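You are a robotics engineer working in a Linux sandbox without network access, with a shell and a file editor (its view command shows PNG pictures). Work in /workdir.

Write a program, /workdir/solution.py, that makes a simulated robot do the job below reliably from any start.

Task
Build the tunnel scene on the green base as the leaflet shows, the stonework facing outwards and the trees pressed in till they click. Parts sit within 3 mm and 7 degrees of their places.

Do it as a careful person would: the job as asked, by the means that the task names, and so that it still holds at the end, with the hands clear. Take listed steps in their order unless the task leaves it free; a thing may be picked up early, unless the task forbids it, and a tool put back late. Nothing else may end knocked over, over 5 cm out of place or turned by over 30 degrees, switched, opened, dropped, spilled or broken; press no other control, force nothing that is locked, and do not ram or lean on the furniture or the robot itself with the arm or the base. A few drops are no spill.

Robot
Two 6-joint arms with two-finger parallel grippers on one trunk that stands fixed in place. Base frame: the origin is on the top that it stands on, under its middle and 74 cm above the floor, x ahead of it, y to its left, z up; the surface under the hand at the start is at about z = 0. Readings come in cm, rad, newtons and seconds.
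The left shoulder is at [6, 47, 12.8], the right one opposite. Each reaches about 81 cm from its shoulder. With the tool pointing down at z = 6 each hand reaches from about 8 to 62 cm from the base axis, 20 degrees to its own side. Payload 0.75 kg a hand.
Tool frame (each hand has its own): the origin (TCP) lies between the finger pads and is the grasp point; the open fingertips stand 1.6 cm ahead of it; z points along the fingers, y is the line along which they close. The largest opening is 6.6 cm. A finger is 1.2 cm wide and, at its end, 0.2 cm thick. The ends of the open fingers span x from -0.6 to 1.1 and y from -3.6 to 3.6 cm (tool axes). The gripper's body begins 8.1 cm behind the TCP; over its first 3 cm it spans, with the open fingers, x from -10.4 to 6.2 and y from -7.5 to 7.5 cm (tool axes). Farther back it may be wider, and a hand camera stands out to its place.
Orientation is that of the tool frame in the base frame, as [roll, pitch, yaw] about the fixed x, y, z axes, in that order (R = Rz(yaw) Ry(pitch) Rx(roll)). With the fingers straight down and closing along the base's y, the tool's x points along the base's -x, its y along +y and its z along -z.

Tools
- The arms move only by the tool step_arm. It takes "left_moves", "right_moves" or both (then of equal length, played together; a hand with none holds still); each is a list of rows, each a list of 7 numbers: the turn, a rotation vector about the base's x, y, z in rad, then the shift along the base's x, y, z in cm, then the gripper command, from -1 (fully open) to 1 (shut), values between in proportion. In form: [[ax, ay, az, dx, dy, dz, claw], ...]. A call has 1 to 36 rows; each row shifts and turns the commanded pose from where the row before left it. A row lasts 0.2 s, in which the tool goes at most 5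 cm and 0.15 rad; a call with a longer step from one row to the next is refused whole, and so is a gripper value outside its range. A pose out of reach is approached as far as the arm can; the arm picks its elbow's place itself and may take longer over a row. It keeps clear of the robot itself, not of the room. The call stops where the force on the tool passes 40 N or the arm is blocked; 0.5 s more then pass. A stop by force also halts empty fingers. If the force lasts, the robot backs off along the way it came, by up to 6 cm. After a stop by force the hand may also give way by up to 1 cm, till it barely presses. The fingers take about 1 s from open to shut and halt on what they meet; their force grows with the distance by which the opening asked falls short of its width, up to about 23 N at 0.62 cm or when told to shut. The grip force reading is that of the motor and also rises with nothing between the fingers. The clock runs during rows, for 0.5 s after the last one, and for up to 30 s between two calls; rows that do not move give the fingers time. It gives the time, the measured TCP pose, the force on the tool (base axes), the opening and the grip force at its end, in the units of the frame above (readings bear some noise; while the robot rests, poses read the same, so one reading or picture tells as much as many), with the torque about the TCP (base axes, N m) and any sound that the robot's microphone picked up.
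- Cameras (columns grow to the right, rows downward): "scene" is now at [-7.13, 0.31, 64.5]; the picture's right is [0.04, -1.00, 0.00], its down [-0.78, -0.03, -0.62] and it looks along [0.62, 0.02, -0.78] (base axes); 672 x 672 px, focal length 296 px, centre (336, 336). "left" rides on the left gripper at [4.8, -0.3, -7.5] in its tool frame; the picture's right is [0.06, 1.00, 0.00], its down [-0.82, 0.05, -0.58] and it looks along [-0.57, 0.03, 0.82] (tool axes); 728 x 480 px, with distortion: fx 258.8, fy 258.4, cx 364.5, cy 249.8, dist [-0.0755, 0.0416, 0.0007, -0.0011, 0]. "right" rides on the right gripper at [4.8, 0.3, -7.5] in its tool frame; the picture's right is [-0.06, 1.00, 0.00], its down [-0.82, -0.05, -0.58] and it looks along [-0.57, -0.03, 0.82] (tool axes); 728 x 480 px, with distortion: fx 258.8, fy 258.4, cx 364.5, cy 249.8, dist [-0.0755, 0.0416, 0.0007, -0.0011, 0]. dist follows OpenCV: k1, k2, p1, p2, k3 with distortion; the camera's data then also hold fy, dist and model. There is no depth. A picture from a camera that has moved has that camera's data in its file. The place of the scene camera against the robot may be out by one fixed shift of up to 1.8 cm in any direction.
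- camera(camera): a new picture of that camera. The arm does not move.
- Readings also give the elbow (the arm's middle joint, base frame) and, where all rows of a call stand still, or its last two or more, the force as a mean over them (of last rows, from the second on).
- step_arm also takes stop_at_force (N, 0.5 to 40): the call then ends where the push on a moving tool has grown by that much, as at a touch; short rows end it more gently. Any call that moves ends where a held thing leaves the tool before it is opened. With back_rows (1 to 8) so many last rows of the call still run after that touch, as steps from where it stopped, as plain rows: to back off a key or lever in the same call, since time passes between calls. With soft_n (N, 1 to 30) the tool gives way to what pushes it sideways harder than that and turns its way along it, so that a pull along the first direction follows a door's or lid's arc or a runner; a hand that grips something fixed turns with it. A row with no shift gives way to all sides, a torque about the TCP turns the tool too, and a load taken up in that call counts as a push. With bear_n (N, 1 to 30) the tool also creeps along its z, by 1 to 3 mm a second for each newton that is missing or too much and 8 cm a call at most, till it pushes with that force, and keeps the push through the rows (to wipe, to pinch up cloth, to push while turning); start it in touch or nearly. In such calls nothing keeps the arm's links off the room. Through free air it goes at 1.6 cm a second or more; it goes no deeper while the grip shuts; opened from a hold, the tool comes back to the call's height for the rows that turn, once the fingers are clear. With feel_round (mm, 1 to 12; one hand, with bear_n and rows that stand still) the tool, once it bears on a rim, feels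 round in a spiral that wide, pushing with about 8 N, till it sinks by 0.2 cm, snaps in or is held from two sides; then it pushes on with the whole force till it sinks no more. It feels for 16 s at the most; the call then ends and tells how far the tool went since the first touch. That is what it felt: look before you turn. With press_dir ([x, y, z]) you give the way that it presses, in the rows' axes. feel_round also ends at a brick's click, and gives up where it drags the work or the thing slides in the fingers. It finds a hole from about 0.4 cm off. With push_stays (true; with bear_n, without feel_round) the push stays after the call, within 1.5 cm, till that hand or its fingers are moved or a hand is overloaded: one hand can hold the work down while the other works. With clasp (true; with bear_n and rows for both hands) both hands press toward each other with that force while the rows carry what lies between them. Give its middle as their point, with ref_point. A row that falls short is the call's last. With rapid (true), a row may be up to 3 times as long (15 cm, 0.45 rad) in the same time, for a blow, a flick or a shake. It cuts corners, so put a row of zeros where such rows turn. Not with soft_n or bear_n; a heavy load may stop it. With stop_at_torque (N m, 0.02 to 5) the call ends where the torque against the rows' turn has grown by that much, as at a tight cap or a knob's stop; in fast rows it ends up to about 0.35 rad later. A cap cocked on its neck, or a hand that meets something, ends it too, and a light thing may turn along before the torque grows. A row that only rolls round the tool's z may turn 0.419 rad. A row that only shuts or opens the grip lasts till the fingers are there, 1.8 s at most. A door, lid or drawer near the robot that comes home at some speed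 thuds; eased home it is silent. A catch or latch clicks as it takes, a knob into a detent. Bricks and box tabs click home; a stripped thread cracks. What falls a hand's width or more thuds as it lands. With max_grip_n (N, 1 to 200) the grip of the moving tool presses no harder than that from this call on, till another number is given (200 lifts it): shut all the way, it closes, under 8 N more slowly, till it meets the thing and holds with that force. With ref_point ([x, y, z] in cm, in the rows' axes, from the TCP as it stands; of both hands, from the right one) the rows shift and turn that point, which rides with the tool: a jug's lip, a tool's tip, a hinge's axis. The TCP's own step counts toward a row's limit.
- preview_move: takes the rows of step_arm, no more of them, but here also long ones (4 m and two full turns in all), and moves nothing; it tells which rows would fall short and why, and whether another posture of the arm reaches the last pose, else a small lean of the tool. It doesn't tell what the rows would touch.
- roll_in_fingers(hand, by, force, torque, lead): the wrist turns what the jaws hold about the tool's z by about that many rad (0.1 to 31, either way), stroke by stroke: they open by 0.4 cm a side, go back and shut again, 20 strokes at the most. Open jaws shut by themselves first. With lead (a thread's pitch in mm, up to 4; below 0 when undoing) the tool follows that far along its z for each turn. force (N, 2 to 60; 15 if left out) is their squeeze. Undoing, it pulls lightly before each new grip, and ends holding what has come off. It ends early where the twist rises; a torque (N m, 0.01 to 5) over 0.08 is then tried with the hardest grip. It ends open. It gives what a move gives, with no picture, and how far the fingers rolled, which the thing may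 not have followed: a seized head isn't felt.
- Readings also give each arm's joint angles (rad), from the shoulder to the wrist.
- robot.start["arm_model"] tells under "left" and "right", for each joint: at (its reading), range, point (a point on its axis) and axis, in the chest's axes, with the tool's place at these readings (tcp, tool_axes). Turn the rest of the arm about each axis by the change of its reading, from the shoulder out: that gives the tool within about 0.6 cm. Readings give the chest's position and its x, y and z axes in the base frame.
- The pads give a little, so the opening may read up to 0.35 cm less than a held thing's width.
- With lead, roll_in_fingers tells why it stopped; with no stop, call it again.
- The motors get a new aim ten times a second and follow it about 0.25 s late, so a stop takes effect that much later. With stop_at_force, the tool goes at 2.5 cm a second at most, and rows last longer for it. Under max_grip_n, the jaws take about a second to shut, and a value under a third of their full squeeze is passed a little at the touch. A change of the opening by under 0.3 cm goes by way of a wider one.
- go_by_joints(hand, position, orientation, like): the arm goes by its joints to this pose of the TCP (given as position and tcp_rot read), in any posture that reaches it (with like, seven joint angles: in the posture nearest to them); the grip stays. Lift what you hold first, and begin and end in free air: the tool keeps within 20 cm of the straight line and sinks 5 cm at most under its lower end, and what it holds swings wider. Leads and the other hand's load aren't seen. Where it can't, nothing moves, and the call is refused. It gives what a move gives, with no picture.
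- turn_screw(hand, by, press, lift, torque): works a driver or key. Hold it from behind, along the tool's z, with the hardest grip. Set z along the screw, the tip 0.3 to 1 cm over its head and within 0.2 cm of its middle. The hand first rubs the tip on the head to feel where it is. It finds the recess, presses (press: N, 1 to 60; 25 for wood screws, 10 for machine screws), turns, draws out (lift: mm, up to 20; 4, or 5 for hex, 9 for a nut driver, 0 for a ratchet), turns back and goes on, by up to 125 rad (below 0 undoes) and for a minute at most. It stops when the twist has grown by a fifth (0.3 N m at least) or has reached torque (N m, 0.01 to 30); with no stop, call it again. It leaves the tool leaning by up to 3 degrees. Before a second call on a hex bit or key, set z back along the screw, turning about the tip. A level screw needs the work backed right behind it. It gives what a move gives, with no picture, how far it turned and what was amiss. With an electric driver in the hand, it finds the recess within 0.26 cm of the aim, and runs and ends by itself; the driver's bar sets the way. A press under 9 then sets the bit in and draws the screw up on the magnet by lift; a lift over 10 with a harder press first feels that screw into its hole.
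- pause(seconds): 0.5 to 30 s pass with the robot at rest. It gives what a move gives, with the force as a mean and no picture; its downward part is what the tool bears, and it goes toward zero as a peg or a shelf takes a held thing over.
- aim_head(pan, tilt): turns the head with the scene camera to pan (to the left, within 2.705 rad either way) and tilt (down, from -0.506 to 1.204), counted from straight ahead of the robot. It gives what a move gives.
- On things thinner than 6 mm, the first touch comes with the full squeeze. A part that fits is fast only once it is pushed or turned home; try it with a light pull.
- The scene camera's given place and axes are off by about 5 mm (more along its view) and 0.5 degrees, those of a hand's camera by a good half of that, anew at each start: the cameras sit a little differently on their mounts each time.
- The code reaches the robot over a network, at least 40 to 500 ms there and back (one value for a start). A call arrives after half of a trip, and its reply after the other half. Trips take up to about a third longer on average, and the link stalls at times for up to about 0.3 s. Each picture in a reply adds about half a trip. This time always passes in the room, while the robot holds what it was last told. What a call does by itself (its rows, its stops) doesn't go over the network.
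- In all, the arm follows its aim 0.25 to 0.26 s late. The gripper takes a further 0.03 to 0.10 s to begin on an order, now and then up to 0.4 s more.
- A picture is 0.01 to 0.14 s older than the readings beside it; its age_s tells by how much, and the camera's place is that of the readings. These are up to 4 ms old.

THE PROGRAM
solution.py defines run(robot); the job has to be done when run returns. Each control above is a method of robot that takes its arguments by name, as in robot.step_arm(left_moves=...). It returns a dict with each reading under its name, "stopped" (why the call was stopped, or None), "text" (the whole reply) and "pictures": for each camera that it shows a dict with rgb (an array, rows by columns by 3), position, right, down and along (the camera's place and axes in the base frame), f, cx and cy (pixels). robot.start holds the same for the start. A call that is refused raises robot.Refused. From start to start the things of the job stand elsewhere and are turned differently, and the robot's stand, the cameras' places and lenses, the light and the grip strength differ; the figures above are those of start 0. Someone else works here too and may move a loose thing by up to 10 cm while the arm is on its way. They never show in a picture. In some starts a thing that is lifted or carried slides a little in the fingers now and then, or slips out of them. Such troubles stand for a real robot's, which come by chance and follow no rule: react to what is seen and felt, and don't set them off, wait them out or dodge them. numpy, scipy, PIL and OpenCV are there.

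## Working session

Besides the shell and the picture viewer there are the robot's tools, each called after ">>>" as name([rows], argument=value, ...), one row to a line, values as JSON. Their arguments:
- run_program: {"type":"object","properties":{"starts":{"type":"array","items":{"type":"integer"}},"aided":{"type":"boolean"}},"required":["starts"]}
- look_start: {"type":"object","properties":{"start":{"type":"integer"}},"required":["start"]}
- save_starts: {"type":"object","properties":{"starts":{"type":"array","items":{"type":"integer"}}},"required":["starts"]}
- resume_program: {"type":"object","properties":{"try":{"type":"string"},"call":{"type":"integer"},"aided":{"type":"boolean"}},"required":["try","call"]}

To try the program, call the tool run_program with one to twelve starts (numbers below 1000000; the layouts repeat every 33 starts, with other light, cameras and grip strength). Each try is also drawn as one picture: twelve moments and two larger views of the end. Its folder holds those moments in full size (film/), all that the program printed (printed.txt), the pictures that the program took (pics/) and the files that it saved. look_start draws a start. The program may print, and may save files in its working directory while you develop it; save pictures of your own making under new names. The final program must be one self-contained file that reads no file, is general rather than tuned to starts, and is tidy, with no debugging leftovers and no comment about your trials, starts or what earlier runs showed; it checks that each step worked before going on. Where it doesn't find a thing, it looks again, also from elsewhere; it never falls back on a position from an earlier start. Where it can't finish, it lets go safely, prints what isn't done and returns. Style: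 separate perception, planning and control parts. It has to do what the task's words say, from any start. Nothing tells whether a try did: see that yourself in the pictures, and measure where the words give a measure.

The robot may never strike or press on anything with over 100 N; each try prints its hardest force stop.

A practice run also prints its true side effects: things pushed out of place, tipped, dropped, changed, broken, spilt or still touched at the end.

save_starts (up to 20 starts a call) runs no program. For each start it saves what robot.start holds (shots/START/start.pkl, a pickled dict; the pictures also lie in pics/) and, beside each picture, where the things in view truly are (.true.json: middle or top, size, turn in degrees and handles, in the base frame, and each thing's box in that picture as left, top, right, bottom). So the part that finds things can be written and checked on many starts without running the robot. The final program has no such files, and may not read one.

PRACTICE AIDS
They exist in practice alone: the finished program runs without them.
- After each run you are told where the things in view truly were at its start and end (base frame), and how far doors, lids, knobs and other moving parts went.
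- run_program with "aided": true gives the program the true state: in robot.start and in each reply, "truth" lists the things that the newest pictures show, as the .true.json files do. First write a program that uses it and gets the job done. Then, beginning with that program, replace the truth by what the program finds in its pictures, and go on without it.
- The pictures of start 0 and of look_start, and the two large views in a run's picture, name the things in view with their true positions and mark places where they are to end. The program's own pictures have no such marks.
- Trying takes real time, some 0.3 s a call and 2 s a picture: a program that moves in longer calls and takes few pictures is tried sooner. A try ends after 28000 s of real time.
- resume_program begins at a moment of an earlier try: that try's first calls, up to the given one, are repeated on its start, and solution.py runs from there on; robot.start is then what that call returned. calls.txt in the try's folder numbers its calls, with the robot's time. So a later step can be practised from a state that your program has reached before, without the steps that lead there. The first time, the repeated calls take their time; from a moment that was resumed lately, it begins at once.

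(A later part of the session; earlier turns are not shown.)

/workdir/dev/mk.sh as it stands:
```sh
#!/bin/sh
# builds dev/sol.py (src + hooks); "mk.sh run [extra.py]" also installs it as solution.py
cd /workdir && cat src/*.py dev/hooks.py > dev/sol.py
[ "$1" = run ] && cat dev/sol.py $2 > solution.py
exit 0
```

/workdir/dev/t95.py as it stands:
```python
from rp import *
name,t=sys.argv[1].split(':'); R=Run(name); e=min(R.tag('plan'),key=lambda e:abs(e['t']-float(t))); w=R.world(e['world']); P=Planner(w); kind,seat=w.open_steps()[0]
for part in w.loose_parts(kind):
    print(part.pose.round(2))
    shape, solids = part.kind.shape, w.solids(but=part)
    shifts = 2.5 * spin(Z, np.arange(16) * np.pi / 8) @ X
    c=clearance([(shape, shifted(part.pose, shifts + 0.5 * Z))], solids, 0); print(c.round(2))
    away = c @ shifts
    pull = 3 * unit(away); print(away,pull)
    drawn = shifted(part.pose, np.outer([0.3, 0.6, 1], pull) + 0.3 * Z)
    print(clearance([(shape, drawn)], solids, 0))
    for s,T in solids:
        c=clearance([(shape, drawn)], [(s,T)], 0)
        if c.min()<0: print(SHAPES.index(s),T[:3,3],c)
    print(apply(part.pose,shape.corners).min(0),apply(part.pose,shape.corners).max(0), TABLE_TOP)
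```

```bash
cd /workdir/dev && ./mk.sh && ./py t95.py 027_279:456; sed -n 1,193p ../src/b_kit.py
```

```text
[[ -1.    -0.     0.01  -1.85]
 [ -0.01  -0.72  -0.69 -11.14]
 [  0.01  -0.69   0.72  -0.35]
 [  0.     0.     0.     1.  ]]
[ 0.   -0.35 -0.75 -0.96 -1.04 -0.95 -0.75 -0.35 -0.13 -0.17 -0.06 -0.14 -0.14 -0.13 -0.12 -0.11]
[ 0.379 -8.807  0.   ] [ 0.129 -2.997  0.   ]
[-0.27  -0.309 -0.333]
9 [0. 0. 0.] [-0.27  -0.309 -0.333]
[ -9.11  -13.442  -2.144] [ 5.413 -9.297  1.922] -3.3


# ======================================================================================
# The kit, as the leaflet shows it
# ======================================================================================
# World frame: fixed to the work board, with its origin where the middle of the base's top
# belongs; x runs to the right, y to the back, z up. A seated part has z = 0 on the base's top.

WOOD, MAT, GRASS, STONE, TURF, LEAF, BARK, BRICK, SLATE, CREAM, ROBOT, MOTLEY = range(12)
TABLE_TOP, MAT_TOP, RACK_TOP, BATTEN_TOP = -3.3, -2.2, -1.0, -1.5
TAB, CHAMFER = 0.8, 0.25  # the depth of a slot, and of the funnel at its mouth
LEAN = 8 * DEG  # how far a portal can tip in its slot
BED_DEPTH, HUT_DEPTH = 0.3, 0.3
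HUT_PLACE = (10.5, -6.2)
TREE_HOLES = ((12.0, 7.8), (-11.5, 7.5), (-10.5, -7.0))
SIDES = (1, -1)


def arch(material, outer, inner, axis, half):
    """The convex pieces of an arch whose right half lies between two lines of points."""
    return [(material, prism(np.array([outer[k], outer[k + 1], inner[k + 1], inner[k]]) * (side, 1), axis, half))
            for side in SIDES for k in range(len(outer) - 1)]


def base_shape():
    cuts = [rectangle(0, 0, 14.9, 2.7), rectangle(*HUT_PLACE, 1.7, 1.3), rectangle(0, 0, 15.1, 11)[::-1]]
    cuts += [lathe([(0.43, 0)], hole) for hole in TREE_HOLES]
    for y in SIDES:
        cuts += [rectangle(0, 4.25 * y, 2.2, 0.6), rectangle(0, 7.7 * y, 2.2, 2.0)]
        for x in SIDES:
            cuts += [rectangle(3.4 * x, 4.0 * y, 0.425, 0.8), rectangle(3.4 * x, 7.58 * y, 0.425, 2.0)]
    return Shape([(WOOD, box(15.1, 11, (MAT_TOP, 0)))], [(GRASS, cut) for cut in cuts], spacing=0.4)


def board_shape():
    pieces = [(WOOD, box(33, (-18.6, 11.4), (TABLE_TOP, MAT_TOP))),
              (WOOD, box((-32.25, -17), (-16.1, 11), (MAT_TOP, RACK_TOP)))]
    pieces += [(WOOD, box(0.4, 2.5, (MAT_TOP, BATTEN_TOP)) + (x, -15.9, 0)) for x in (-4.5, 4.5, 19.5, 28.5)]
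    return Shape(pieces, [(MAT, rectangle(0, -3.6, 33, 15, MAT_TOP)[::-1])], spacing=0.8)


def track_shape():
    sleepers = [(STONE, box(7.2, 0.82, (0.66, 0.78)) + (0, 1.27 * side, 0)) for side in SIDES]
    return Shape([(STONE, box(7.25, 2.49, (0, 0.66)))] + sleepers, spacing=0.3)


def portal_shape():
    outer = [(4.65, 0), (4.65, 3.3), (4.65, 6.2), (2.2, 6.2), (0, 6.2)]
    inner = [(3.2, 0), (3.7, 3.3), (3.45, 4.15), (2.2, 4.95), (0, 5.25)]
    tabs = [(STONE, box(0.6, 0.22, (-TAB, 0)) + (4 * side, 0, 0)) for side in SIDES]
    return Shape(arch(STONE, outer, inner, 1, 0.3) + tabs + [(STONE, box(2.2, 0.3, (6.2, 6.8)))])


def wall_shape(high_end):
    pieces = [box((-2.8, -2.05), 0.3, (0, 1.1)), box(1.8, 0.22, (-TAB, 0)),
              prism([(-2.05, 0), (-2.05, 1.1), (2.25, 3.8), (2.8, 3.8), (2.8, 0)], 1, 0.3)]
    return Shape([(STONE, corners * (high_end, 1, 1)) for corners in pieces], spacing=0.2)


def hill_shape():
    outer = [(4.8, 0), (4.8, 4.8), (4.66, 6.0), (4.05, 7.16), (2.95, 8.05), (1.54, 8.6), (0, 8.77)]
    inner = [(3.88, 0), (3.88, 3.3), (3.56, 3.87), (3.07, 4.41), (2.27, 4.89), (1.21, 5.22), (0, 5.34)]
    tabs = [(TURF, box(2, 0.4, (-TAB, 0)) + (0, 4.25 * side, 0)) for side in SIDES]
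    roots = (1.6, -3.6, 7.55), (-1.45, -2.8, 8.1), (0.2, -0.9, 8.67), (-1.2, 2.3, 8.3), (1.4, 3.3, 7.8)
    bushes = [(LEAF, lathe([(0.55, -0.05), (0.3, 0.28)], sides=6) @ turn(-0.2 * y * X).T + (x, y, z))
              for x, y, z in roots]
    return Shape(arch(TURF, outer, inner, 0, 2.88) + tabs + bushes, spacing=0.3)


def slope_shape():
    wedge = prism([(-2.8, 0), (-2.8, 0.76), (1.49, 3.83), (2.8, 4.47), (2.8, 0)], 0, 2.88)
    rock = lathe([(0.67, 2.0), (1.29, 3.4), (1.36, 4.5), (1.0, 5.6), (0.47, 6.25)], sides=10) * (1, 0.8, 1)
    return Shape([(TURF, wedge), (TURF, box(2, 1.8, (-TAB, 0))), (STONE, rock - 0.2 * Y)])


def hut_shape():
    return Shape([(BRICK, box(1.5, 1.1, (0, 1.9))), (SLATE, prism([(-1.2, 1.9), (1.2, 1.9), (0, 2.7)], 0, 1.6)),
                  (BRICK, box((0.92, 1.3), (0.3, 0.68), (2.1, 3.1))),
                  (CREAM, box((-1.15, -0.4), (-1.12, -1.0), (0.05, 1.5)))], spacing=0.15)


def tree_shape():
    crown = [(0.4, 1.35), (0.93, 2.0), (1.25, 2.8), (1.33, 3.8), (1.24, 4.8), (0.92, 5.6), (0.3, 6.2)]
    return Shape([(BARK, lathe([(0.25, -TAB), (0.25, 1.5)], sides=10)), (LEAF, lathe(crown)),
                  (BARK, lathe([(0.67, -0.03), (0.66, 0.1), (0.26, 0.5)], sides=10))], spacing=0.15)


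BASE, BOARD = base_shape(), board_shape()
TABLE = Shape([(WOOD, box(72, (-45, 33), (TABLE_TOP - 10, TABLE_TOP)))], spacing=100)
CABLES = Shape([(MOTLEY, box((-73, -59.5), (-40, 31), (TABLE_TOP, TABLE_TOP + 2)))], spacing=100)
ROOM_WALLS = [Shape([(MOTLEY, box(x, y, (-10, 60)))], spacing=100)
              for x, y in (((-90, -73), 60), ((71.5, 90), 60), (90, (33, 50)))]
LEAFLET = Shape([(MOTLEY, prism([(13.2, TABLE_TOP), (28.5, 23.5), (30.8, 23.5), (35, TABLE_TOP)], 0, 22))], spacing=2)


@dataclass(eq=False)
class Grip:
    """A way to hold a part: the point between the pads, the line along which they close and the width there."""
    point: tuple
    axis: np.ndarray
    width: float
    cost: float = 0.0
    beyond: float = 0.25  # how far the fingertips reach past the point
    flat: bool = True  # whether the pads lie on flat faces, which holds the part square to them


@dataclass(eq=False)
class Kind:
    """One sort of part."""
    name: str
    shape: Shape
    seats: list  # its poses on the base, in the order in which they are filled
    depth: float  # how far it sinks into a seat
    way_in: list  # the offsets from a seat, in its own axes, through which it comes down to the seat's mouth
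    grips: list
    rests: list  # those of its axes that may point up when it is put down on a flat place
    perches: list = ()  # its poses in the rack or on the battens
    symmetry: int = 1  # in how many turns about its z it is the same
    pattern: tuple = None  # points on its patterned face, and the way through to the plain face
    clicks: bool = False


def track_kind():
    return Kind("track", track_shape(), [flat_pose(-7.45 * side, 0, -BED_DEPTH) for side in SIDES], BED_DEPTH,
                way_in=[(0, 0, 2.0), (0, 0, BED_DEPTH)],
                grips=[Grip((x, 0, 0.53), Y, 4.98, abs(x)) for x in (0, -1.5, 1.5)],
                rests=[Z], perches=[flat_pose(x, -15.9, BATTEN_TOP) for x in (0, 24)], symmetry=2,
                pattern=(grid(np.arange(-6.5, 6.6, 0.23), np.array([-1.6, -1.2, 1.2, 1.6]), 0.78), -0.78 * Z))


def portal_kind():
    places = [(0, 5.8, 0)] + [(x * side, z, cost) for side in SIDES for x, z, cost in ((1.4, 5.7, 1), (3.6, 5.2, 3))]
    face = [(x, -0.3, z) for x in np.arange(-4, 4.1, 0.25) for z in (5.55, 5.85)]
    face += [(4.15 * side, -0.3, z) for z in np.arange(1, 5.4, 0.2) for side in SIDES]
    return Kind("portal", portal_shape(), [flat_pose(3.4 * side, 0, 0, 90 * DEG * side) for side in SIDES], TAB,
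                way_in=[(0, 0, 2.6), (0, 0, TAB)],
                grips=[Grip((x, 0, z), Y, 0.6, cost) for x, z, cost in places]
                + [Grip((4.15 * side, 0, 3.0), X, 1.0, 5, beyond=0.0, flat=False) for side in SIDES],
                rests=[Y, -Y], perches=[flat_pose(-24.5, y, RACK_TOP, yaw) for y in (3.9, 8.9) for yaw in (0, np.pi)],
                pattern=(np.array(face), 0.6 * Y))


def wall_kind(name, high_end):
    places = (0.5, 1.4, 0), (-0.3, 1.4, 0.1), (-1.05, 1.25, 0.4), (1.5, 2.0, 0.8)
    face = [(x * high_end, -0.3, z) for x in np.arange(-1.6, 2.4, 0.25) for z in np.arange(0.5, 1.7 + 0.6 * x, 0.25)]
    return Kind(name, wall_shape(high_end),
                [flat_pose(-3.4 * high_end * side, 7.58 * side, 0, -90 * DEG * high_end * side) for side in SIDES], TAB,
                way_in=[(-0.9 * high_end, 0, 2.6), (-0.04 * high_end, 0, TAB)],
                grips=[Grip((x * high_end, 0, z), Y, 0.6, cost) for x, z, cost in places]
                + [Grip((0, 0, 0.7), X, 5.6, 5, beyond=0.0)]
                + [Grip((x * high_end, 0, top / 2), Z, top, 7, beyond=0.0) for x, top in ((2.5, 3.8), (-2.5, 1.1))],
                rests=[Y, -Y], pattern=(np.array(face), 0.6 * Y),
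                perches=[flat_pose(x, y, RACK_TOP, yaw)
                         for x, y, yaw in product((-28.5, -20.5), (-6.1, -1.1), (0, np.pi))])


def hill_kind():
    grips = [Grip((0, 0, 7.55), X, 5.76)]
    for side in SIDES:
        grips += [Grip((0, 1.5 * side, 7.55), X, 5.76, 1.5), Grip((0, 3.7 * side, 5.4), X, 5.76, 3),
                  Grip((1.6 * side, 0, 7.05), Z, 3.5, 5, flat=False)]
        grips += [Grip((2.1 * side, y, 1.6), Y, 0.92, 5) for y in (-4.34, 4.34)]
    return Kind("hill", hill_shape(), [flat_pose(0, 0)], TAB, way_in=[(0, 0, 8.6), (0, 0, 6.2), (0, 0, TAB)],
                grips=grips, rests=[Z, X, -X])


def slope_kind():
    rock = [Grip((0, -0.2, z), turn(yaw * Z) @ X, 2.3, cost + 0.5 * np.sin(yaw), beyond=0.5, flat=False)
            for z, cost in ((4.3, 0), (5.0, 1)) for yaw in np.arange(8) * np.pi / 8]
    return Kind("slope", slope_shape(), [flat_pose(0, 7.7, 0, np.pi), flat_pose(0, -7.7)], TAB,
                way_in=[(0, -1.0, 5.6), (0, -0.7, 3.7), (0, -0.04, TAB)],
                grips=rock + [Grip((0, 0.8, 1.8), X, 5.76, 1)], rests=[Z, X, -X, -Y])


def hut_kind():
    return Kind("hut", hut_shape(), [flat_pose(*HUT_PLACE, -HUT_DEPTH)], HUT_DEPTH,
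                way_in=[(0, 0, 2.0), (0, 0, HUT_DEPTH)],
                grips=[Grip((0, 0, 1.2), X, 3.05), Grip((0, 0, 1.2), Y, 2.3, 1), Grip((0, 0, 1.35), Z, 2.75, 7)],
                rests=[Z, X, -X, Y, -Y])


def tree_kind():
    return Kind("tree", tree_shape(), [flat_pose(*hole) for hole in TREE_HOLES], TAB, way_in=[(0, 0, 2.6), (0, 0, TAB)],
                grips=[Grip((0, 0, 3.8 + z), X, 2.55, 5 * abs(z), beyond=0.9, flat=False) for z in (0, -1, 1)]
                + [Grip((0, 0, -TAB), X, 0.55, 10, beyond=0.45, flat=False)],
                rests=[Y], perches=[flat_pose(x, -14, RACK_TOP) for x in (-30, -24.5, -19)], symmetry=24, clicks=True)


TRACK, PORTAL, HILL, SLOPE, HUT, TREE = track_kind(), portal_kind(), hill_kind(), slope_kind(), hut_kind(), tree_kind()
WALLS = wall_kind("right-hand wall", -1), wall_kind("left-hand wall", 1)
PLATES = (PORTAL, *WALLS)
STEPS = [(kind, kind.seats[k]) for kinds in ((TRACK,), (PORTAL,), WALLS, (HILL,), (SLOPE,), (HUT,), (TREE,))
         for k in range(len(kinds[0].seats)) for kind in kinds]
```

```bash
cd /workdir/dev && ./mk.sh run && cat x_drop2.py && sed -n 105,111p ../runs/027_start277/calls.txt | cut -c1-150
```

```text
# practice only: opens the fingers in mid-carry to exercise the recovery; tracks and portals only
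D.cap = 2600
_step = Link.step
class Inj: rng = None; left = {0: 3, 1: 3, 2: 1, 3: 1}; none = 0
def step(self, hand, rows):
    if Inj.rng is None:
        Inj.rng = np.random.default_rng(int(abs(sum(self.readings["left_position"]) * 1e4 + self.readings["left_tcp_rot"][0] * 1e3)))
    w = D.world
    if w and w.load(hand) and len(rows) >= 11 and abs(np.sum(rows, 0)[3:6]).max() > 4 and Inj.left.get(15 - len(w.open_steps())):
        Inj.left[15 - len(w.open_steps())] -= 1
        k = int(Inj.rng.integers(0, len(rows) - 7))
        _step(self, hand, [r[:6] + [-1.0 if i >= k else r[6]] for i, r in enumerate(rows[:k + 3])])
        _step(self, hand, [[0] * 6 + [1.0]] * 2)
        for arm in self.arms.values(): arm.guess_command(arm.q + arm.sag(arm.q)) if arm.hand == hand else 0
        raise Setback("INJECTED: the held thing left the tool")
    return _step(self, hand, rows)
Link.step = step
_adv = Job._advance
def adv(self):
    if len(self.world.open_steps()) <= 11 or Inj.none >= 3: D.cap = 0
    try: _adv(self)
    except Setback as s:
        Inj.none += "no way is found" in str(s); raise
Job._advance = adv
105 256.1 s camera
106 261.5 s step_arm
107 261.7 s camera
108 265.9 s step_arm
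109 266.1 s camera
110 271.5 s step_arm
111 277.4 s step_arm
```

>>> resume_program(try="027_start277", call=109, aided=true)

```text
start 277: the program ran to its end; ended at 1937 s after 830 calls; force stops 0; side effects: none; picture: runs/028_start277/film.png
truly, at the start (base frame, cm): scenic base middle [29.1, 4.5, 2.2], turned -90.0 degrees; double track middle [13.2, 4.5, 2.3], turned -90.0 degrees; painted portal middle [38.0, 29.0, 5.3], turned -90.0 degrees; painted left-hand wall middle [28.0, 33.0, 3.8], turned -90.0 degrees; painted right-hand wall middle [28.0, 25.0, 3.8], turned -90.0 degrees; grassy slope middle [24.3, -32.9, 3.5], turned 6.0 degrees; double track middle [13.2, -19.5, 2.3], turned -90.0 degrees; painted portal middle [33.0, 29.0, 5.3], turned -90.0 degrees; painted left-hand wall middle [23.0, 33.0, 3.8], turned -90.0 degrees; painted right-hand wall middle [23.0, 25.0, 3.8], turned -90.0 degrees; grassy slope middle [43.6, -25.9, 3.7], turned -169.0 degrees; hollow hill middle [22.0, -19.5, 5.9], turned -149.0 degrees; lineside hut middle [37.2, -33.8, 1.4], turned -151.0 degrees; model tree middle [23.3, 39.4, 3.5], turned 100.0 degrees; model tree middle [2.4, 30.8, 1.3], turned -158.0 degrees; model tree middle [18.2, 40.6, 3.5], turned -7.0 degrees
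truly, at the end (base frame, cm): scenic base middle [29.1, 4.6, 2.2], turned -90.0 degrees; double track middle [29.1, -2.9, 3.5], turned -90.0 degrees; painted portal middle [29.1, 7.9, 6.3], turned -180.0 degrees; painted left-hand wall middle [21.5, 1.1, 4.8], turned 0.0 degrees; painted right-hand wall middle [21.4, 8.0, 4.8], turned -180.0 degrees; grassy slope middle [36.8, 4.6, 6.1], turned 90.0 degrees; double track middle [29.1, 12.0, 3.5], turned -90.0 degrees; painted portal middle [29.0, 1.2, 6.3], turned 0.0 degrees; painted left-hand wall middle [36.7, 7.9, 4.8], turned -180.0 degrees; painted right-hand wall middle [36.7, 1.1, 4.8], turned 0.0 degrees; grassy slope middle [21.3, 4.6, 6.1], turned -90.0 degrees; hollow hill middle [29.1, 4.5, 7.3], turned -90.0 degrees; lineside hut middle [22.8, -5.9, 4.4], turned -90.0 degrees; model tree middle [36.9, -7.4, 6.0], turned 71.0 degrees; model tree middle [22.1, 15.1, 6.0], turned -171.0 degrees; model tree middle [36.6, 16.1, 6.0], turned -47.0 degrees
VERDICT OK 0
4 setbacks t 1936 cpu 165 mem 160 pics 232
```

```bash
cd /workdir/dev && grep -n "plan\|SETBACK\|STRAIGHT\|LOSE\|EXAMINE\|!!" ../runs/028_start277/trace.txt | cut -c1-190 | head -50
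```

```text
60:  431 plan track [-7.45  0.  ] ('right', 0, 'from', array([24.04, -7.08, -1.42]), 'to', array([ 16.5, -25.5,  -2.5]), 'tilt 0', 'call', 63)
88:  520 plan track [-7.45  0.  ] ('right', 0, 'from', array([ 23.88, -16.1 ,  -1.94]), 'to', array([-7.44, -0.  , -0.29]), 'tilt 22', 'call', 104)
92:  526 SETBACK the track has shifted 
95:  533 plan track [-7.45  0.  ] ('right', 0, 'from', array([ 23.91, -15.92,  -1.5 ]), 'to', array([-7.44, -0.  , -0.29]), 'tilt 22', 'call', 110)
121:  599 plan track [7.45 0.  ] None
122:  599 LOSE track
123:  599 SETBACK no way is found to bring a track to its seat 
130:  610 plan track [7.45 0.  ] None
131:  610 STRAIGHTEN track [ -0.51 -14.23  -1.56] [ -0.51 -17.23  -1.56] [ 0.   -0.01  1.  ] left call 152
136:  640 EXAMINE track
140:  647 SETBACK no way is found to bring a track to its seat 
142:  652 plan track [7.45 0.  ] ('left', 0, 'from', array([ -0.46, -16.62,  -1.31]), 'to', array([ 7.46, -0.  , -0.29]), 'tilt 8', 'call', 168)
146:  658 SETBACK the track has shifted 
149:  664 plan track [7.45 0.  ] ('right', 0, 'from', array([ -0.43, -16.33,  -1.56]), 'to', array([ 7.46,  0.  , -0.29]), 'tilt 8', 'call', 174)
180:  736 plan portal [3.4 0. ] ('left', 0, 'from', array([-24.5 ,   3.92,  -1.05]), 'to', array([ 3.42, -0.01,  0.01]), 'tilt 0', 'call', 215)
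209:  821 plan portal [-3.4  0. ] ('left', 0, 'from', array([-24.51,   8.92,  -1.05]), 'to', array([-3.4 ,  0.01,  0.01]), 'tilt 0', 'call', 253)
245:  901 plan right-hand wall [3.4  7.58] ('left', 0, 'from', array([-20.49,  -6.12,  -1.  ]), 'to', array([3.41, 7.58, 0.01]), 'tilt 0', 'call', 296)
274:  970 plan left-hand wall [-3.4   7.58] ('left', 1, 'from', array([-28.52,  -6.08,  -1.04]), 'to', array([-3.4 ,  7.59,  0.01]), 'tilt 0', 'call', 332)
303: 1040 plan right-hand wall [-3.4  -7.58] ('left', 0, 'from', array([-20.48,  -1.18,  -1.06]), 'to', array([-3.4 , -7.57,  0.02]), 'tilt 7', 'call', 368)
343: 1122 plan left-hand wall [ 3.4  -7.58] ('left', 1, 'from', array([-28.56,  -1.04,  -1.06]), 'to', array([ 3.4 , -7.59,  0.02]), 'tilt 0', 'call', 409)
383: 1204 plan hill [0. 0.] ('left', 0, 'from', array([ 16.31, -25.49,  -2.48]), 'to', array([-0.  , -0.01,  0.02]), 'tilt 15', 'call', 451)
428: 1316 EXAMINE portal
433: 1337 plan slope [0.  7.7] ('right', 0, 'from', array([37.49, -4.78, -2.5 ]), 'to', array([  9. , -16. ,  -1.4]), 'tilt 0', 'call', 518)
462: 1406 plan slope [0.  7.7] ('left', 0, 'from', array([  9.06, -15.98,  -1.41]), 'to', array([0.01, 7.69, 0.02]), 'tilt 7', 'call', 555)
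497: 1506 plan slope [ 0.  -7.7] ('right', 0, 'from', array([30.09, 14.45, -2.24]), 'to', array([ 0.02, -7.7 ,  0.03]), 'tilt 7', 'call', 611)
543: 1588 EXAMINE portal
549: 1615 plan hut [10.5 -6.2] ('right', 0, 'from', array([38.34,  8.14, -3.24]), 'to', array([10.5 , -6.21, -0.27]), 'tilt 15', 'call', 665)
591: 1681 EXAMINE portal
597: 1706 plan tree [12.   7.8] ('left', 0, 'from', array([-34.96,  -5.82,  -2.54]), 'to', array([12.  ,  7.8 ,  0.02]), 'tilt 22', 'call', 711)
614: 1754    !! snap None
625: 1779 plan tree [-11.5   7.5] ('left', 0, 'from', array([-36.14, -10.95,  -2.48]), 'to', array([-11.53,   7.47,   0.02]), 'tilt 7', 'call', 749)
641: 1822    !! snap None
652: 1846 plan tree [-10.5  -7. ] ('left', 0, 'from', array([-28.74, -27.71,  -2.05]), 'to', array([-10.54,  -7.02,   0.03]), 'tilt 52', 'call', 786)
668: 1889    !! snap None
695: 1910 EXAMINE tree
```

```bash
cd /workdir/dev && cat t51.py && ls ../runs | grep -E "^02[0-5]" | tr '\n' ' '
```

```text
"""t51.py RUN_START...: offline planner from the world as first seen in real runs"""
from rp import *
from t48 import *
def first(name):
    R=Run(name); e=[e for e in R.tag('plan') if len(e['world']['parts'])==15 and not e['world']['hold']][0]; return R.world(e['world'])
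if __name__=='__main__':
  for name in sys.argv[1:]:
    w=first(name); pl=Planner(w); t0=time.time(); out=[]
    for kind,seat in w.open_steps():
        out.append(step(w,pl,kind,seat))
        if out[-1] and 'NONE' in out[-1]: report(w,pl,kind,seat,3)
    print(name,(int(name[4:]))%33,'%.0fs'%(time.time()-t0),'; '.join(filter(None,out)),flush=True)
020_start165 020_start166 020_start172 020_start175 020_start177 020_start178 020_start180 020_start184 020_start187 020_start190 020_start191 020_start196 021_start191 022_start191 023_start200 023_start201 023_start202 023_start204 023_start206 023_start207 023_start208 023_start209 023_start212 023_start214 023_start215 023_start216 024_start200 024_start201 024_start202 024_start204 024_start206 024_start207 024_start208 024_start209 024_start212 024_start214 024_start215 024_start216 025_start217 025_start218 025_start219 025_start220 025_start221 025_start222 025_start223 025_start225 025_start226 025_start227 025_start228 025_start230 
```

```bash
cd /workdir && cat src/a_geometry.py src/c_body.py
```

```text
"""Builds the short tunnel scene with two arms.

Units are cm and rad. A pose is a 4 x 4 matrix. The file has six parts: geometry, the kit as
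the leaflet shows it, the robot's body, perception, planning, and control with the job itself.
"""
import os
import re
from collections import Counter
from contextlib import contextmanager, suppress
from copy import copy
from dataclasses import dataclass, replace
from functools import cache, partial
from itertools import cycle, islice, product, takewhile

os.environ.setdefault("OPENBLAS_NUM_THREADS", "1")

import cv2
import numpy as np
from scipy.spatial import ConvexHull
from scipy.spatial.transform import Rotation

cv2.setNumThreads(1)

# ======================================================================================
# Geometry
# ======================================================================================

X, Y, Z = np.eye(3)
DEG = np.pi / 180
ORIGIN = np.eye(4)
RANDOM = np.random.default_rng(0)


def length(v):
    return np.linalg.norm(v, axis=-1)


def unit(v):
    return v / np.maximum(length(v), 1e-12)[..., None]


def turn(rotvec):
    return Rotation.from_rotvec(np.reshape(rotvec, (-1, 3))).as_matrix().reshape(np.shape(rotvec) + (3,))


def rotvec(matrix):
    return Rotation.from_matrix(matrix).as_rotvec()


def swing(a, b):
    """The shortest rotation that takes the direction a to b."""
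    return turn(unit(np.cross(a, b)) * np.arctan2(length(np.cross(a, b)), a @ b))


def pose(position=(0, 0, 0), rotation=np.eye(3)):
    """One pose, or a stack of them where positions or rotations come in a stack."""
    T = np.zeros(np.broadcast_shapes(np.shape(position)[:-1], rotation.shape[:-2]) + (4, 4))
    T[..., :3, :3], T[..., :3, 3], T[..., 3, 3] = rotation, position, 1
    return T


def flat_pose(x, y, z=0.0, yaw=0.0):
    return pose((x, y, z), turn(yaw * Z))


def inverse(T):
    back = np.swapaxes(T[..., :3, :3], -1, -2)
    return pose(-(back @ T[..., :3, 3:])[..., 0], back)


def apply(T, points):
    """The points carried by a pose, or by each of a stack of poses."""
    moved = np.asarray(points) @ np.swapaxes(T[..., :3, :3], -1, -2)
    return moved + (T[..., None, :3, 3] if np.ndim(points) > 1 else T[..., :3, 3])


def shifted(T, shift):
    return pose(T[..., :3, 3] + shift, T[..., :3, :3])


def nudged(T, step):
    """T shifted by step[:3] and turned about its own origin by step[3:], both in outer axes."""
    return pose(T[..., :3, 3] + step[..., :3], turn(step[..., 3:]) @ T[..., :3, :3])


def gap(A, B):
    """The step that nudges pose B onto pose A."""
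    return np.concatenate([A[..., :3, 3] - B[..., :3, 3], rotvec((A @ inverse(B))[..., :3, :3])], -1)


def between(A, B, count):
    """So many poses on the straight way from A to B, ending with B."""
    return nudged(A, np.linspace(0, 1, count + 1)[1:, None] * gap(B, A))


def skew(v):
    return np.array([[0, -v[2], v[1]], [v[2], 0, -v[0]], [-v[1], v[0], 0]])


def grid(xs, ys, z):
    return np.stack(np.broadcast_arrays(xs[None, :], ys[:, None], z), -1)


def box(x, y, z):
    """Corners of a box; each side is (low, high), or a half width about zero."""
    x, y, z = ((-s, s) if np.isscalar(s) else s for s in (x, y, z))
    return np.array([(a, b, c) for a in x for b in y for c in z], float)


def prism(outline, axis, half):
    """Corners of a flat outline drawn out both ways along an axis."""
    return np.vstack([np.insert(np.array(outline, float), axis, s, axis=1) for s in (-half, half)])


def lathe(profile, centre=(0, 0), sides=12):
    """Corners of a round body with the given (radius, height) rings."""
    angles = np.arange(sides) * 2 * np.pi / sides
    return np.array([(centre[0] + r * np.cos(a), centre[1] + r * np.sin(a), z)
                     for r, z in profile for a in angles])


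def rectangle(x, y, half_x, half_y, z=0.0):
    return np.array([(x + a * half_x, y + b * half_y, z) for a, b in ((-1, -1), (1, -1), (1, 1), (-1, 1))])


class Shape:
    """A rigid body made of convex pieces, each (material, corners).

    Marks are level outlines on its top, each (material that lies around it, corners).
    """

    def __init__(self, pieces, marks=(), spacing=0.25):
        self.materials = np.array([material for material, _ in pieces])
        self.corners = np.vstack([corners for _, corners in pieces])
        hulls = [ConvexHull(corners) for _, corners in pieces]
        planes = [np.unique(hull.equations.round(6), axis=0) for hull in hulls]
        self.planes = np.vstack(planes).astype(np.float32)
        self.first_plane = np.cumsum([0] + [len(p) for p in planes[:-1]])
        self.middle, self.half = (self.corners.min(0) + self.corners.max(0)) / 2, np.ptp(self.corners, axis=0) / 2
        self.radius = length(self.corners - self.middle).max()
        self.hulls, self.marks = hulls, marks
        self._sample_edges(hulls, marks, spacing)
        probes = np.vstack([self.corners, self.points[~self.marked]])
        self.probes = probes[np.unique(np.round(probes / spacing), axis=0, return_index=True)[1]]

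    def _sample_edges(self, hulls, marks, spacing):
        """Spreads points along all edges, each with its direction, its two faces and its material."""
        edges = []
        for piece, hull in enumerate(hulls):
            for face, neighbours in enumerate(hull.neighbors):
                for k, other in enumerate(neighbours):
                    left, right = hull.equations[face, :3], hull.equations[other, :3]
                    if other > face and left @ right < 0.9995:
                        a, b = hull.points[np.delete(hull.simplices[face], k)]
                        ends = (a, b) if np.cross(left, right) @ (b - a) > 0 else (b, a)
                        edges.append((*ends, left, right, self.materials[piece], piece))
        for material, corners in marks:
            edges += [(corners[k], corners[k - 1], Z, Z, material, -1) for k in range(len(corners))]
        a, b, left, right, material, piece = (np.array(column) for column in zip(*edges))
        lengths = length(b - a)
        counts = np.maximum(1, np.round(lengths / spacing)).astype(int)
        edge = np.repeat(np.arange(len(edges)), counts)
        points = a[edge] + np.concatenate([(np.arange(n) + 0.5) / n for n in counts])[:, None] * (b - a)[edge]
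        tangents, left, right, piece = unit(b - a)[edge], left[edge], right[edge], piece[edge]
        others = (np.arange(len(hulls)) != piece[:, None]) & (piece[:, None] >= 0)

        def buried(offsets):
            return ((self.piece_distances(points + offsets) < 0) & others).any(1)

        # Where a face lies against another piece, the surface runs on like its mirror image.
        left_joined = buried(0.012 * left - 0.04 * np.cross(tangents, left))[:, None]
        right_joined = buried(0.012 * right + 0.04 * np.cross(tangents, right))[:, None]
        overlap = 2 * np.vecdot(left, right)[:, None]
        left, right = (np.where(left_joined, right - overlap * left, left),
                       np.where(right_joined, left - overlap * right, right))
        keep = ~(buried(0.04 * np.cross(tangents, left) - 0.012 * left) | buried(0.01 * unit(left + right))
                 | buried(-0.04 * np.cross(tangents, right) - 0.012 * right))
        self.points, self.tangents, self.left, self.right = points[keep], tangents[keep], left[keep], right[keep]
        self.material, self.marked = material[edge][keep], piece[keep] < 0
        self.lengths = (lengths / counts)[edge][keep]
        self.sharp = np.vecdot(self.left, self.right) < 0.7

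    def piece_distances(self, points):
        heights = np.asarray(points, np.float32) @ self.planes[:, :3].T + self.planes[:, 3]
        return np.maximum.reduceat(heights, self.first_plane, axis=-1)

    def distance(self, points):
        """Signed distance of points from the surface; near corners it errs on the low side."""
        return self.piece_distances(points).min(-1)

    def on_marked_top(self, points):
        """Which points lie on the material that the marks bound."""
        inside = np.zeros(len(points), bool)
        for _, corners in self.marks:
            sides = np.cross(corners - np.roll(corners, 1, 0), Z)
            heights = points @ sides.T - (corners * sides).sum(1)
            inside ^= (heights > 0).all(1) | (heights < 0).all(1)
        return inside & (abs(points[:, 2] - corners[0, 2]) < 0.02)

    def cast(self, eye, rays):
        """For rays from one point: the multiple of each at which it enters (inf: never), and the material."""
        reach, material = np.full(len(rays), np.inf), np.full(len(rays), -1)
        toward = self.middle - eye
        near = np.flatnonzero(toward @ toward - np.maximum(rays @ toward, 0) ** 2 / (rays ** 2 @ np.ones(3))
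                              < self.radius ** 2)
        with np.errstate(divide="ignore", invalid="ignore"):
            height = (self.planes[:, :3] @ eye + self.planes[:, 3]).astype(np.float32)[:, None]
            for start in range(0, len(near), 2000):
                chosen = near[start:start + 2000]
                climb = self.planes[:, :3] @ rays[chosen].T.astype(np.float32)
                crossing = -height / climb
                enter = np.maximum.reduceat(np.where(climb < 0, crossing, 0), self.first_plane)
                leave = np.minimum.reduceat(np.where(climb >= 0, crossing, np.inf), self.first_plane)
                enter[~(enter < leave)] = np.inf
                reach[chosen], material[chosen] = enter.min(0), self.materials[enter.argmin(0)]
        hit = np.flatnonzero(np.isfinite(reach))
        if self.marks:
            material[hit[self.on_marked_top(eye + reach[hit, None] * rays[hit])]] = self.marks[0][0]
        return reach, np.where(np.isfinite(reach), material, -1)


def cast(solids, eye, rays):
    """The multiple of each ray at which it first meets one of the (shape, pose) pairs, and the material there."""
    reach, material = np.full(len(rays), np.inf), np.full(len(rays), -1)
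    for shape, T in solids:
        hit, found = shape.cast((eye - T[:3, 3]) @ T[:3, :3], rays @ T[:3, :3])
        material = np.where(hit < reach, found, material)
        reach = np.minimum(hit, reach)
    return reach, material


def clearance(links, solids, enough, hopeless=-np.inf):
    """How far some (shape, stack of poses) pairs keep from the solids at each of their poses, up to `enough`.

    A distance that is known to be below `hopeless` isn't worked out any further.
    """
    least = np.full(len(links[0][1]), float(enough))

    def boxes_meet(outer, inner, relative):
        extents = abs(relative[..., :3, :3]) @ inner.half + outer.half + enough
        return (abs(apply(relative, inner.middle) - outer.middle) < extents).all(-1)

    def probe(outer, inner, relative, rows):
        points = relative[:, :3, :3] @ inner.probes.T + relative[:, :3, 3:]
        row, column = np.nonzero((abs(points - outer.middle[:, None]) < outer.half[:, None] + enough).all(1))
        np.minimum.at(least, rows[row], outer.distance(points[row, :, column]))

    middles, radii = np.reshape([apply(T, other.middle) for other, T in solids], (-1, 3)), [o.radius for o, _ in solids]
    for shape, poses in links:
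        close = length(apply(poses, shape.middle)[:, None] - middles) - radii < shape.radius + enough
        for k in np.flatnonzero(close.any(0)):
            other, T = solids[k]
            there, back = inverse(T) @ poses, inverse(poses) @ T
            near = np.flatnonzero((least > hopeless) & boxes_meet(other, shape, there) & boxes_meet(shape, other, back))
            for start in range(0, len(near), 40):
                rows = near[start:start + 40]
                probe(other, shape, there[rows], rows)
                probe(shape, other, back[rows], rows)
    return least


# ======================================================================================
# The robot's body
# ======================================================================================

HANDS = ("left", "right")
SHOULDER = {"left": pose((6, 47, 12.8)), "right": pose((6, -47, 12.8))}
CAMERA_MOUNT = {"left": pose((4.75, -0.29, -7.515), turn((-0.4900, -0.4616, 1.4595))),
                "right": pose((4.75, 0.29, -7.515), turn((-0.4690, -0.4978, 1.5744)))}
ELBOW, FOREARM, WRIST_TO_TCP = np.array([5.955, 0, 30.005]), 30.0, 19.976
JOINT_LOW = np.array([-2.9, -0.9, 0.42, -2.6, 0.25, -3.05])
JOINT_HIGH = np.array([2.9, 1.2, 3.05, 2.6, 2.13, 3.05])
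WIDE_OPEN, SHUT = 6.6, 0.2
PAD_X, FINGERTIP = 0.32, 1.63


def spin(axis, angles):
    """Rotation matrices about a fixed unit axis, one for each angle."""
    angles, K = np.asarray(angles)[..., None, None], skew(axis)
    return np.eye(3) + np.sin(angles) * K + (1 - np.cos(angles)) * (K @ K)


def link_poses(q):
    """Upper arm, forearm and tool as seen from the shoulder, for one set of joint angles or many."""
    upper = spin(Z, q[..., 0]) @ spin(Y, q[..., 1])
    fore = upper @ spin(Y, q[..., 2]) @ spin(Z, q[..., 3])
    tool = fore @ spin(Y, q[..., 4]) @ spin(Z, q[..., 5])
    elbow = upper @ ELBOW
    tcp = elbow + FOREARM * fore[..., 2] + WRIST_TO_TCP * tool[..., 2]
    return pose(0 * elbow, upper), pose(elbow, fore), pose(tcp, tool)


def tool_pose(q):
    return link_poses(q)[2]


def joint_angles(T, least_elbow=0.0):
    """Joint angles for tool poses as seen from the shoulder; a far pose is neared as the elbow allows."""
    wrist = T[..., :3, 3] - WRIST_TO_TCP * T[..., :3, 2]
    upper, crook = length(ELBOW), np.arctan2(ELBOW[0], ELBOW[2])
    bend = np.arccos(np.clip(((wrist ** 2).sum(-1) - upper ** 2 - FOREARM ** 2) / (2 * upper * FOREARM), -1, 1))
    bend = np.maximum(bend, least_elbow - crook)
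    waist = np.arctan2(wrist[..., 1], wrist[..., 0])
    shoulder = (np.arctan2(np.hypot(wrist[..., 0], wrist[..., 1]), wrist[..., 2]) - crook
                - np.arctan2(FOREARM * np.sin(bend), upper + FOREARM * np.cos(bend)))
    M = spin(Y, -shoulder - bend - crook) @ spin(Z, -waist) @ T[..., :3, :3]
    return np.stack([waist, shoulder, bend + crook, np.arctan2(M[..., 1, 2], M[..., 0, 2]),
                     np.arccos(np.clip(M[..., 2, 2], -1, 1)), np.arctan2(M[..., 2, 1], -M[..., 2, 0])], -1)


def within_limits(q, margin=0.0):
    """Whether the joints are within their ranges, and the upper arm doesn't lean out over the table's side."""
    leaning = np.maximum(np.sin(margin - q[..., 1]), 0) * np.sin(q[..., 0])
    return ((q > JOINT_LOW + margin) & (q < JOINT_HIGH - margin)).all(-1) & (-0.55 < leaning) & (leaning < 0.34)


def finger_shape(side):
    """A finger of the shut gripper, in tool axes."""
    blade = np.vstack([box((-0.18, 0.825), (0, 0.182), (FINGERTIP, FINGERTIP))[::2],
                       box((-2.093, 2.165), (0.464, 2.479), (-4.5, -4.5))[::2]])
    bulge = [(1.818 + 1.039 * np.cos(a), -5.216 + 1.039 * np.sin(a)) for a in np.radians([-80, -40, 0, 20, 40, 60])]
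    root = prism(bulge + [(1.965, -4.5), (-2.093, -4.5), (-2.3, -5.6), (-2.0, -6.3)], 1, 0.972) + 1.436 * Y
    slide = box((-2.6, 1.6), (0.4, 2.6), (-8, -6.2))
    return Shape([(ROBOT, corners * (1, side, 1)) for corners in (blade, root, slide)])


FINGERS = {side: finger_shape(side) for side in SIDES}
JAWS = Shape([(ROBOT, hull.points + side * WIDE_OPEN / 2 * Y) for side in SIDES for hull in FINGERS[side].hulls[:2]],
             spacing=0.2)
PALM = Shape([(ROBOT, box((-2.9, 1.6), 7.5, (-10.2, -6.6))), (ROBOT, box((1, 6.4), 1.3, (-9.8, -7.0))),
              (ROBOT, prism([(-2.5, -10.5), (-8.6, -8), (-12.3, -12), (-12.3, -13.5), (-8, -15), (-2.5, -15)], 1, 2.4)),
              (ROBOT, box((-4.2, 3.2), 2.8, (-16, -8))), (ROBOT, lathe([(4.6, -23.5), (4.6, -15)], sides=8))],
             spacing=1.0)
UPPER_ARM_SHAPE = Shape([(ROBOT, box(3, 3, (0, 33))), (ROBOT, box(3.5, 5.8, (-4, 8))),
                         (ROBOT, box((-3, 9.5), 5.2, (26, 33.5)))], spacing=2.0)
FOREARM_SHAPE = Shape([(ROBOT, lathe([(5.5, -3), (5.5, 5), (3.6, 9)], sides=8)),
                       (ROBOT, lathe([(3.8, 5), (3.8, 32)], sides=8))], spacing=2.0)
FOOT = Shape([(ROBOT, lathe([(11.05, -12.8), (11.05, -11.8)], sides=8) @ turn(np.pi / 8 * Z)),
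              (ROBOT, lathe([(7.0, -12), (6.8, -5.0)])), (ROBOT, lathe([(5.5, -5), (5.5, 2.5)])),
              (ROBOT, box((-20, 0), 5.5, (-12.8, -7.2)))], spacing=1.0)
MAST = Shape([(ROBOT, lathe([(5.2, 0), (5.2, 2), (4.0, 8.5)])),
              (ROBOT, np.vstack([lathe([(2, 4), (2, 10)], sides=8), lathe([(2, 66)], (-16.5, 0), sides=8)]))],
             spacing=1.0)


def hand_solids(T, opening):
    """The hand at one tool pose or many, as (shape, pose) pairs: two fingers, then the palm."""
    return [(FINGERS[side], T @ pose(side * opening / 2 * Y)) for side in SIDES] + [(PALM, T)]


def room_to_foot(q, opening):
    """How far a hand keeps out of the ball around its arm's foot into which the robot refuses to bring it."""
    return np.min([length(apply(T, shape.probes) + 7.0 * Z).min(-1) - (9.5 if shape is PALM else 11.7)
                   for shape, T in hand_solids(tool_pose(q), opening)], 0)


def arm_solids(footing, q, opening):
    upper, fore, tool = (footing @ T for T in link_poses(q))
    return hand_solids(tool, opening) + [(FOREARM_SHAPE, fore), (UPPER_ARM_SHAPE, upper)]
```

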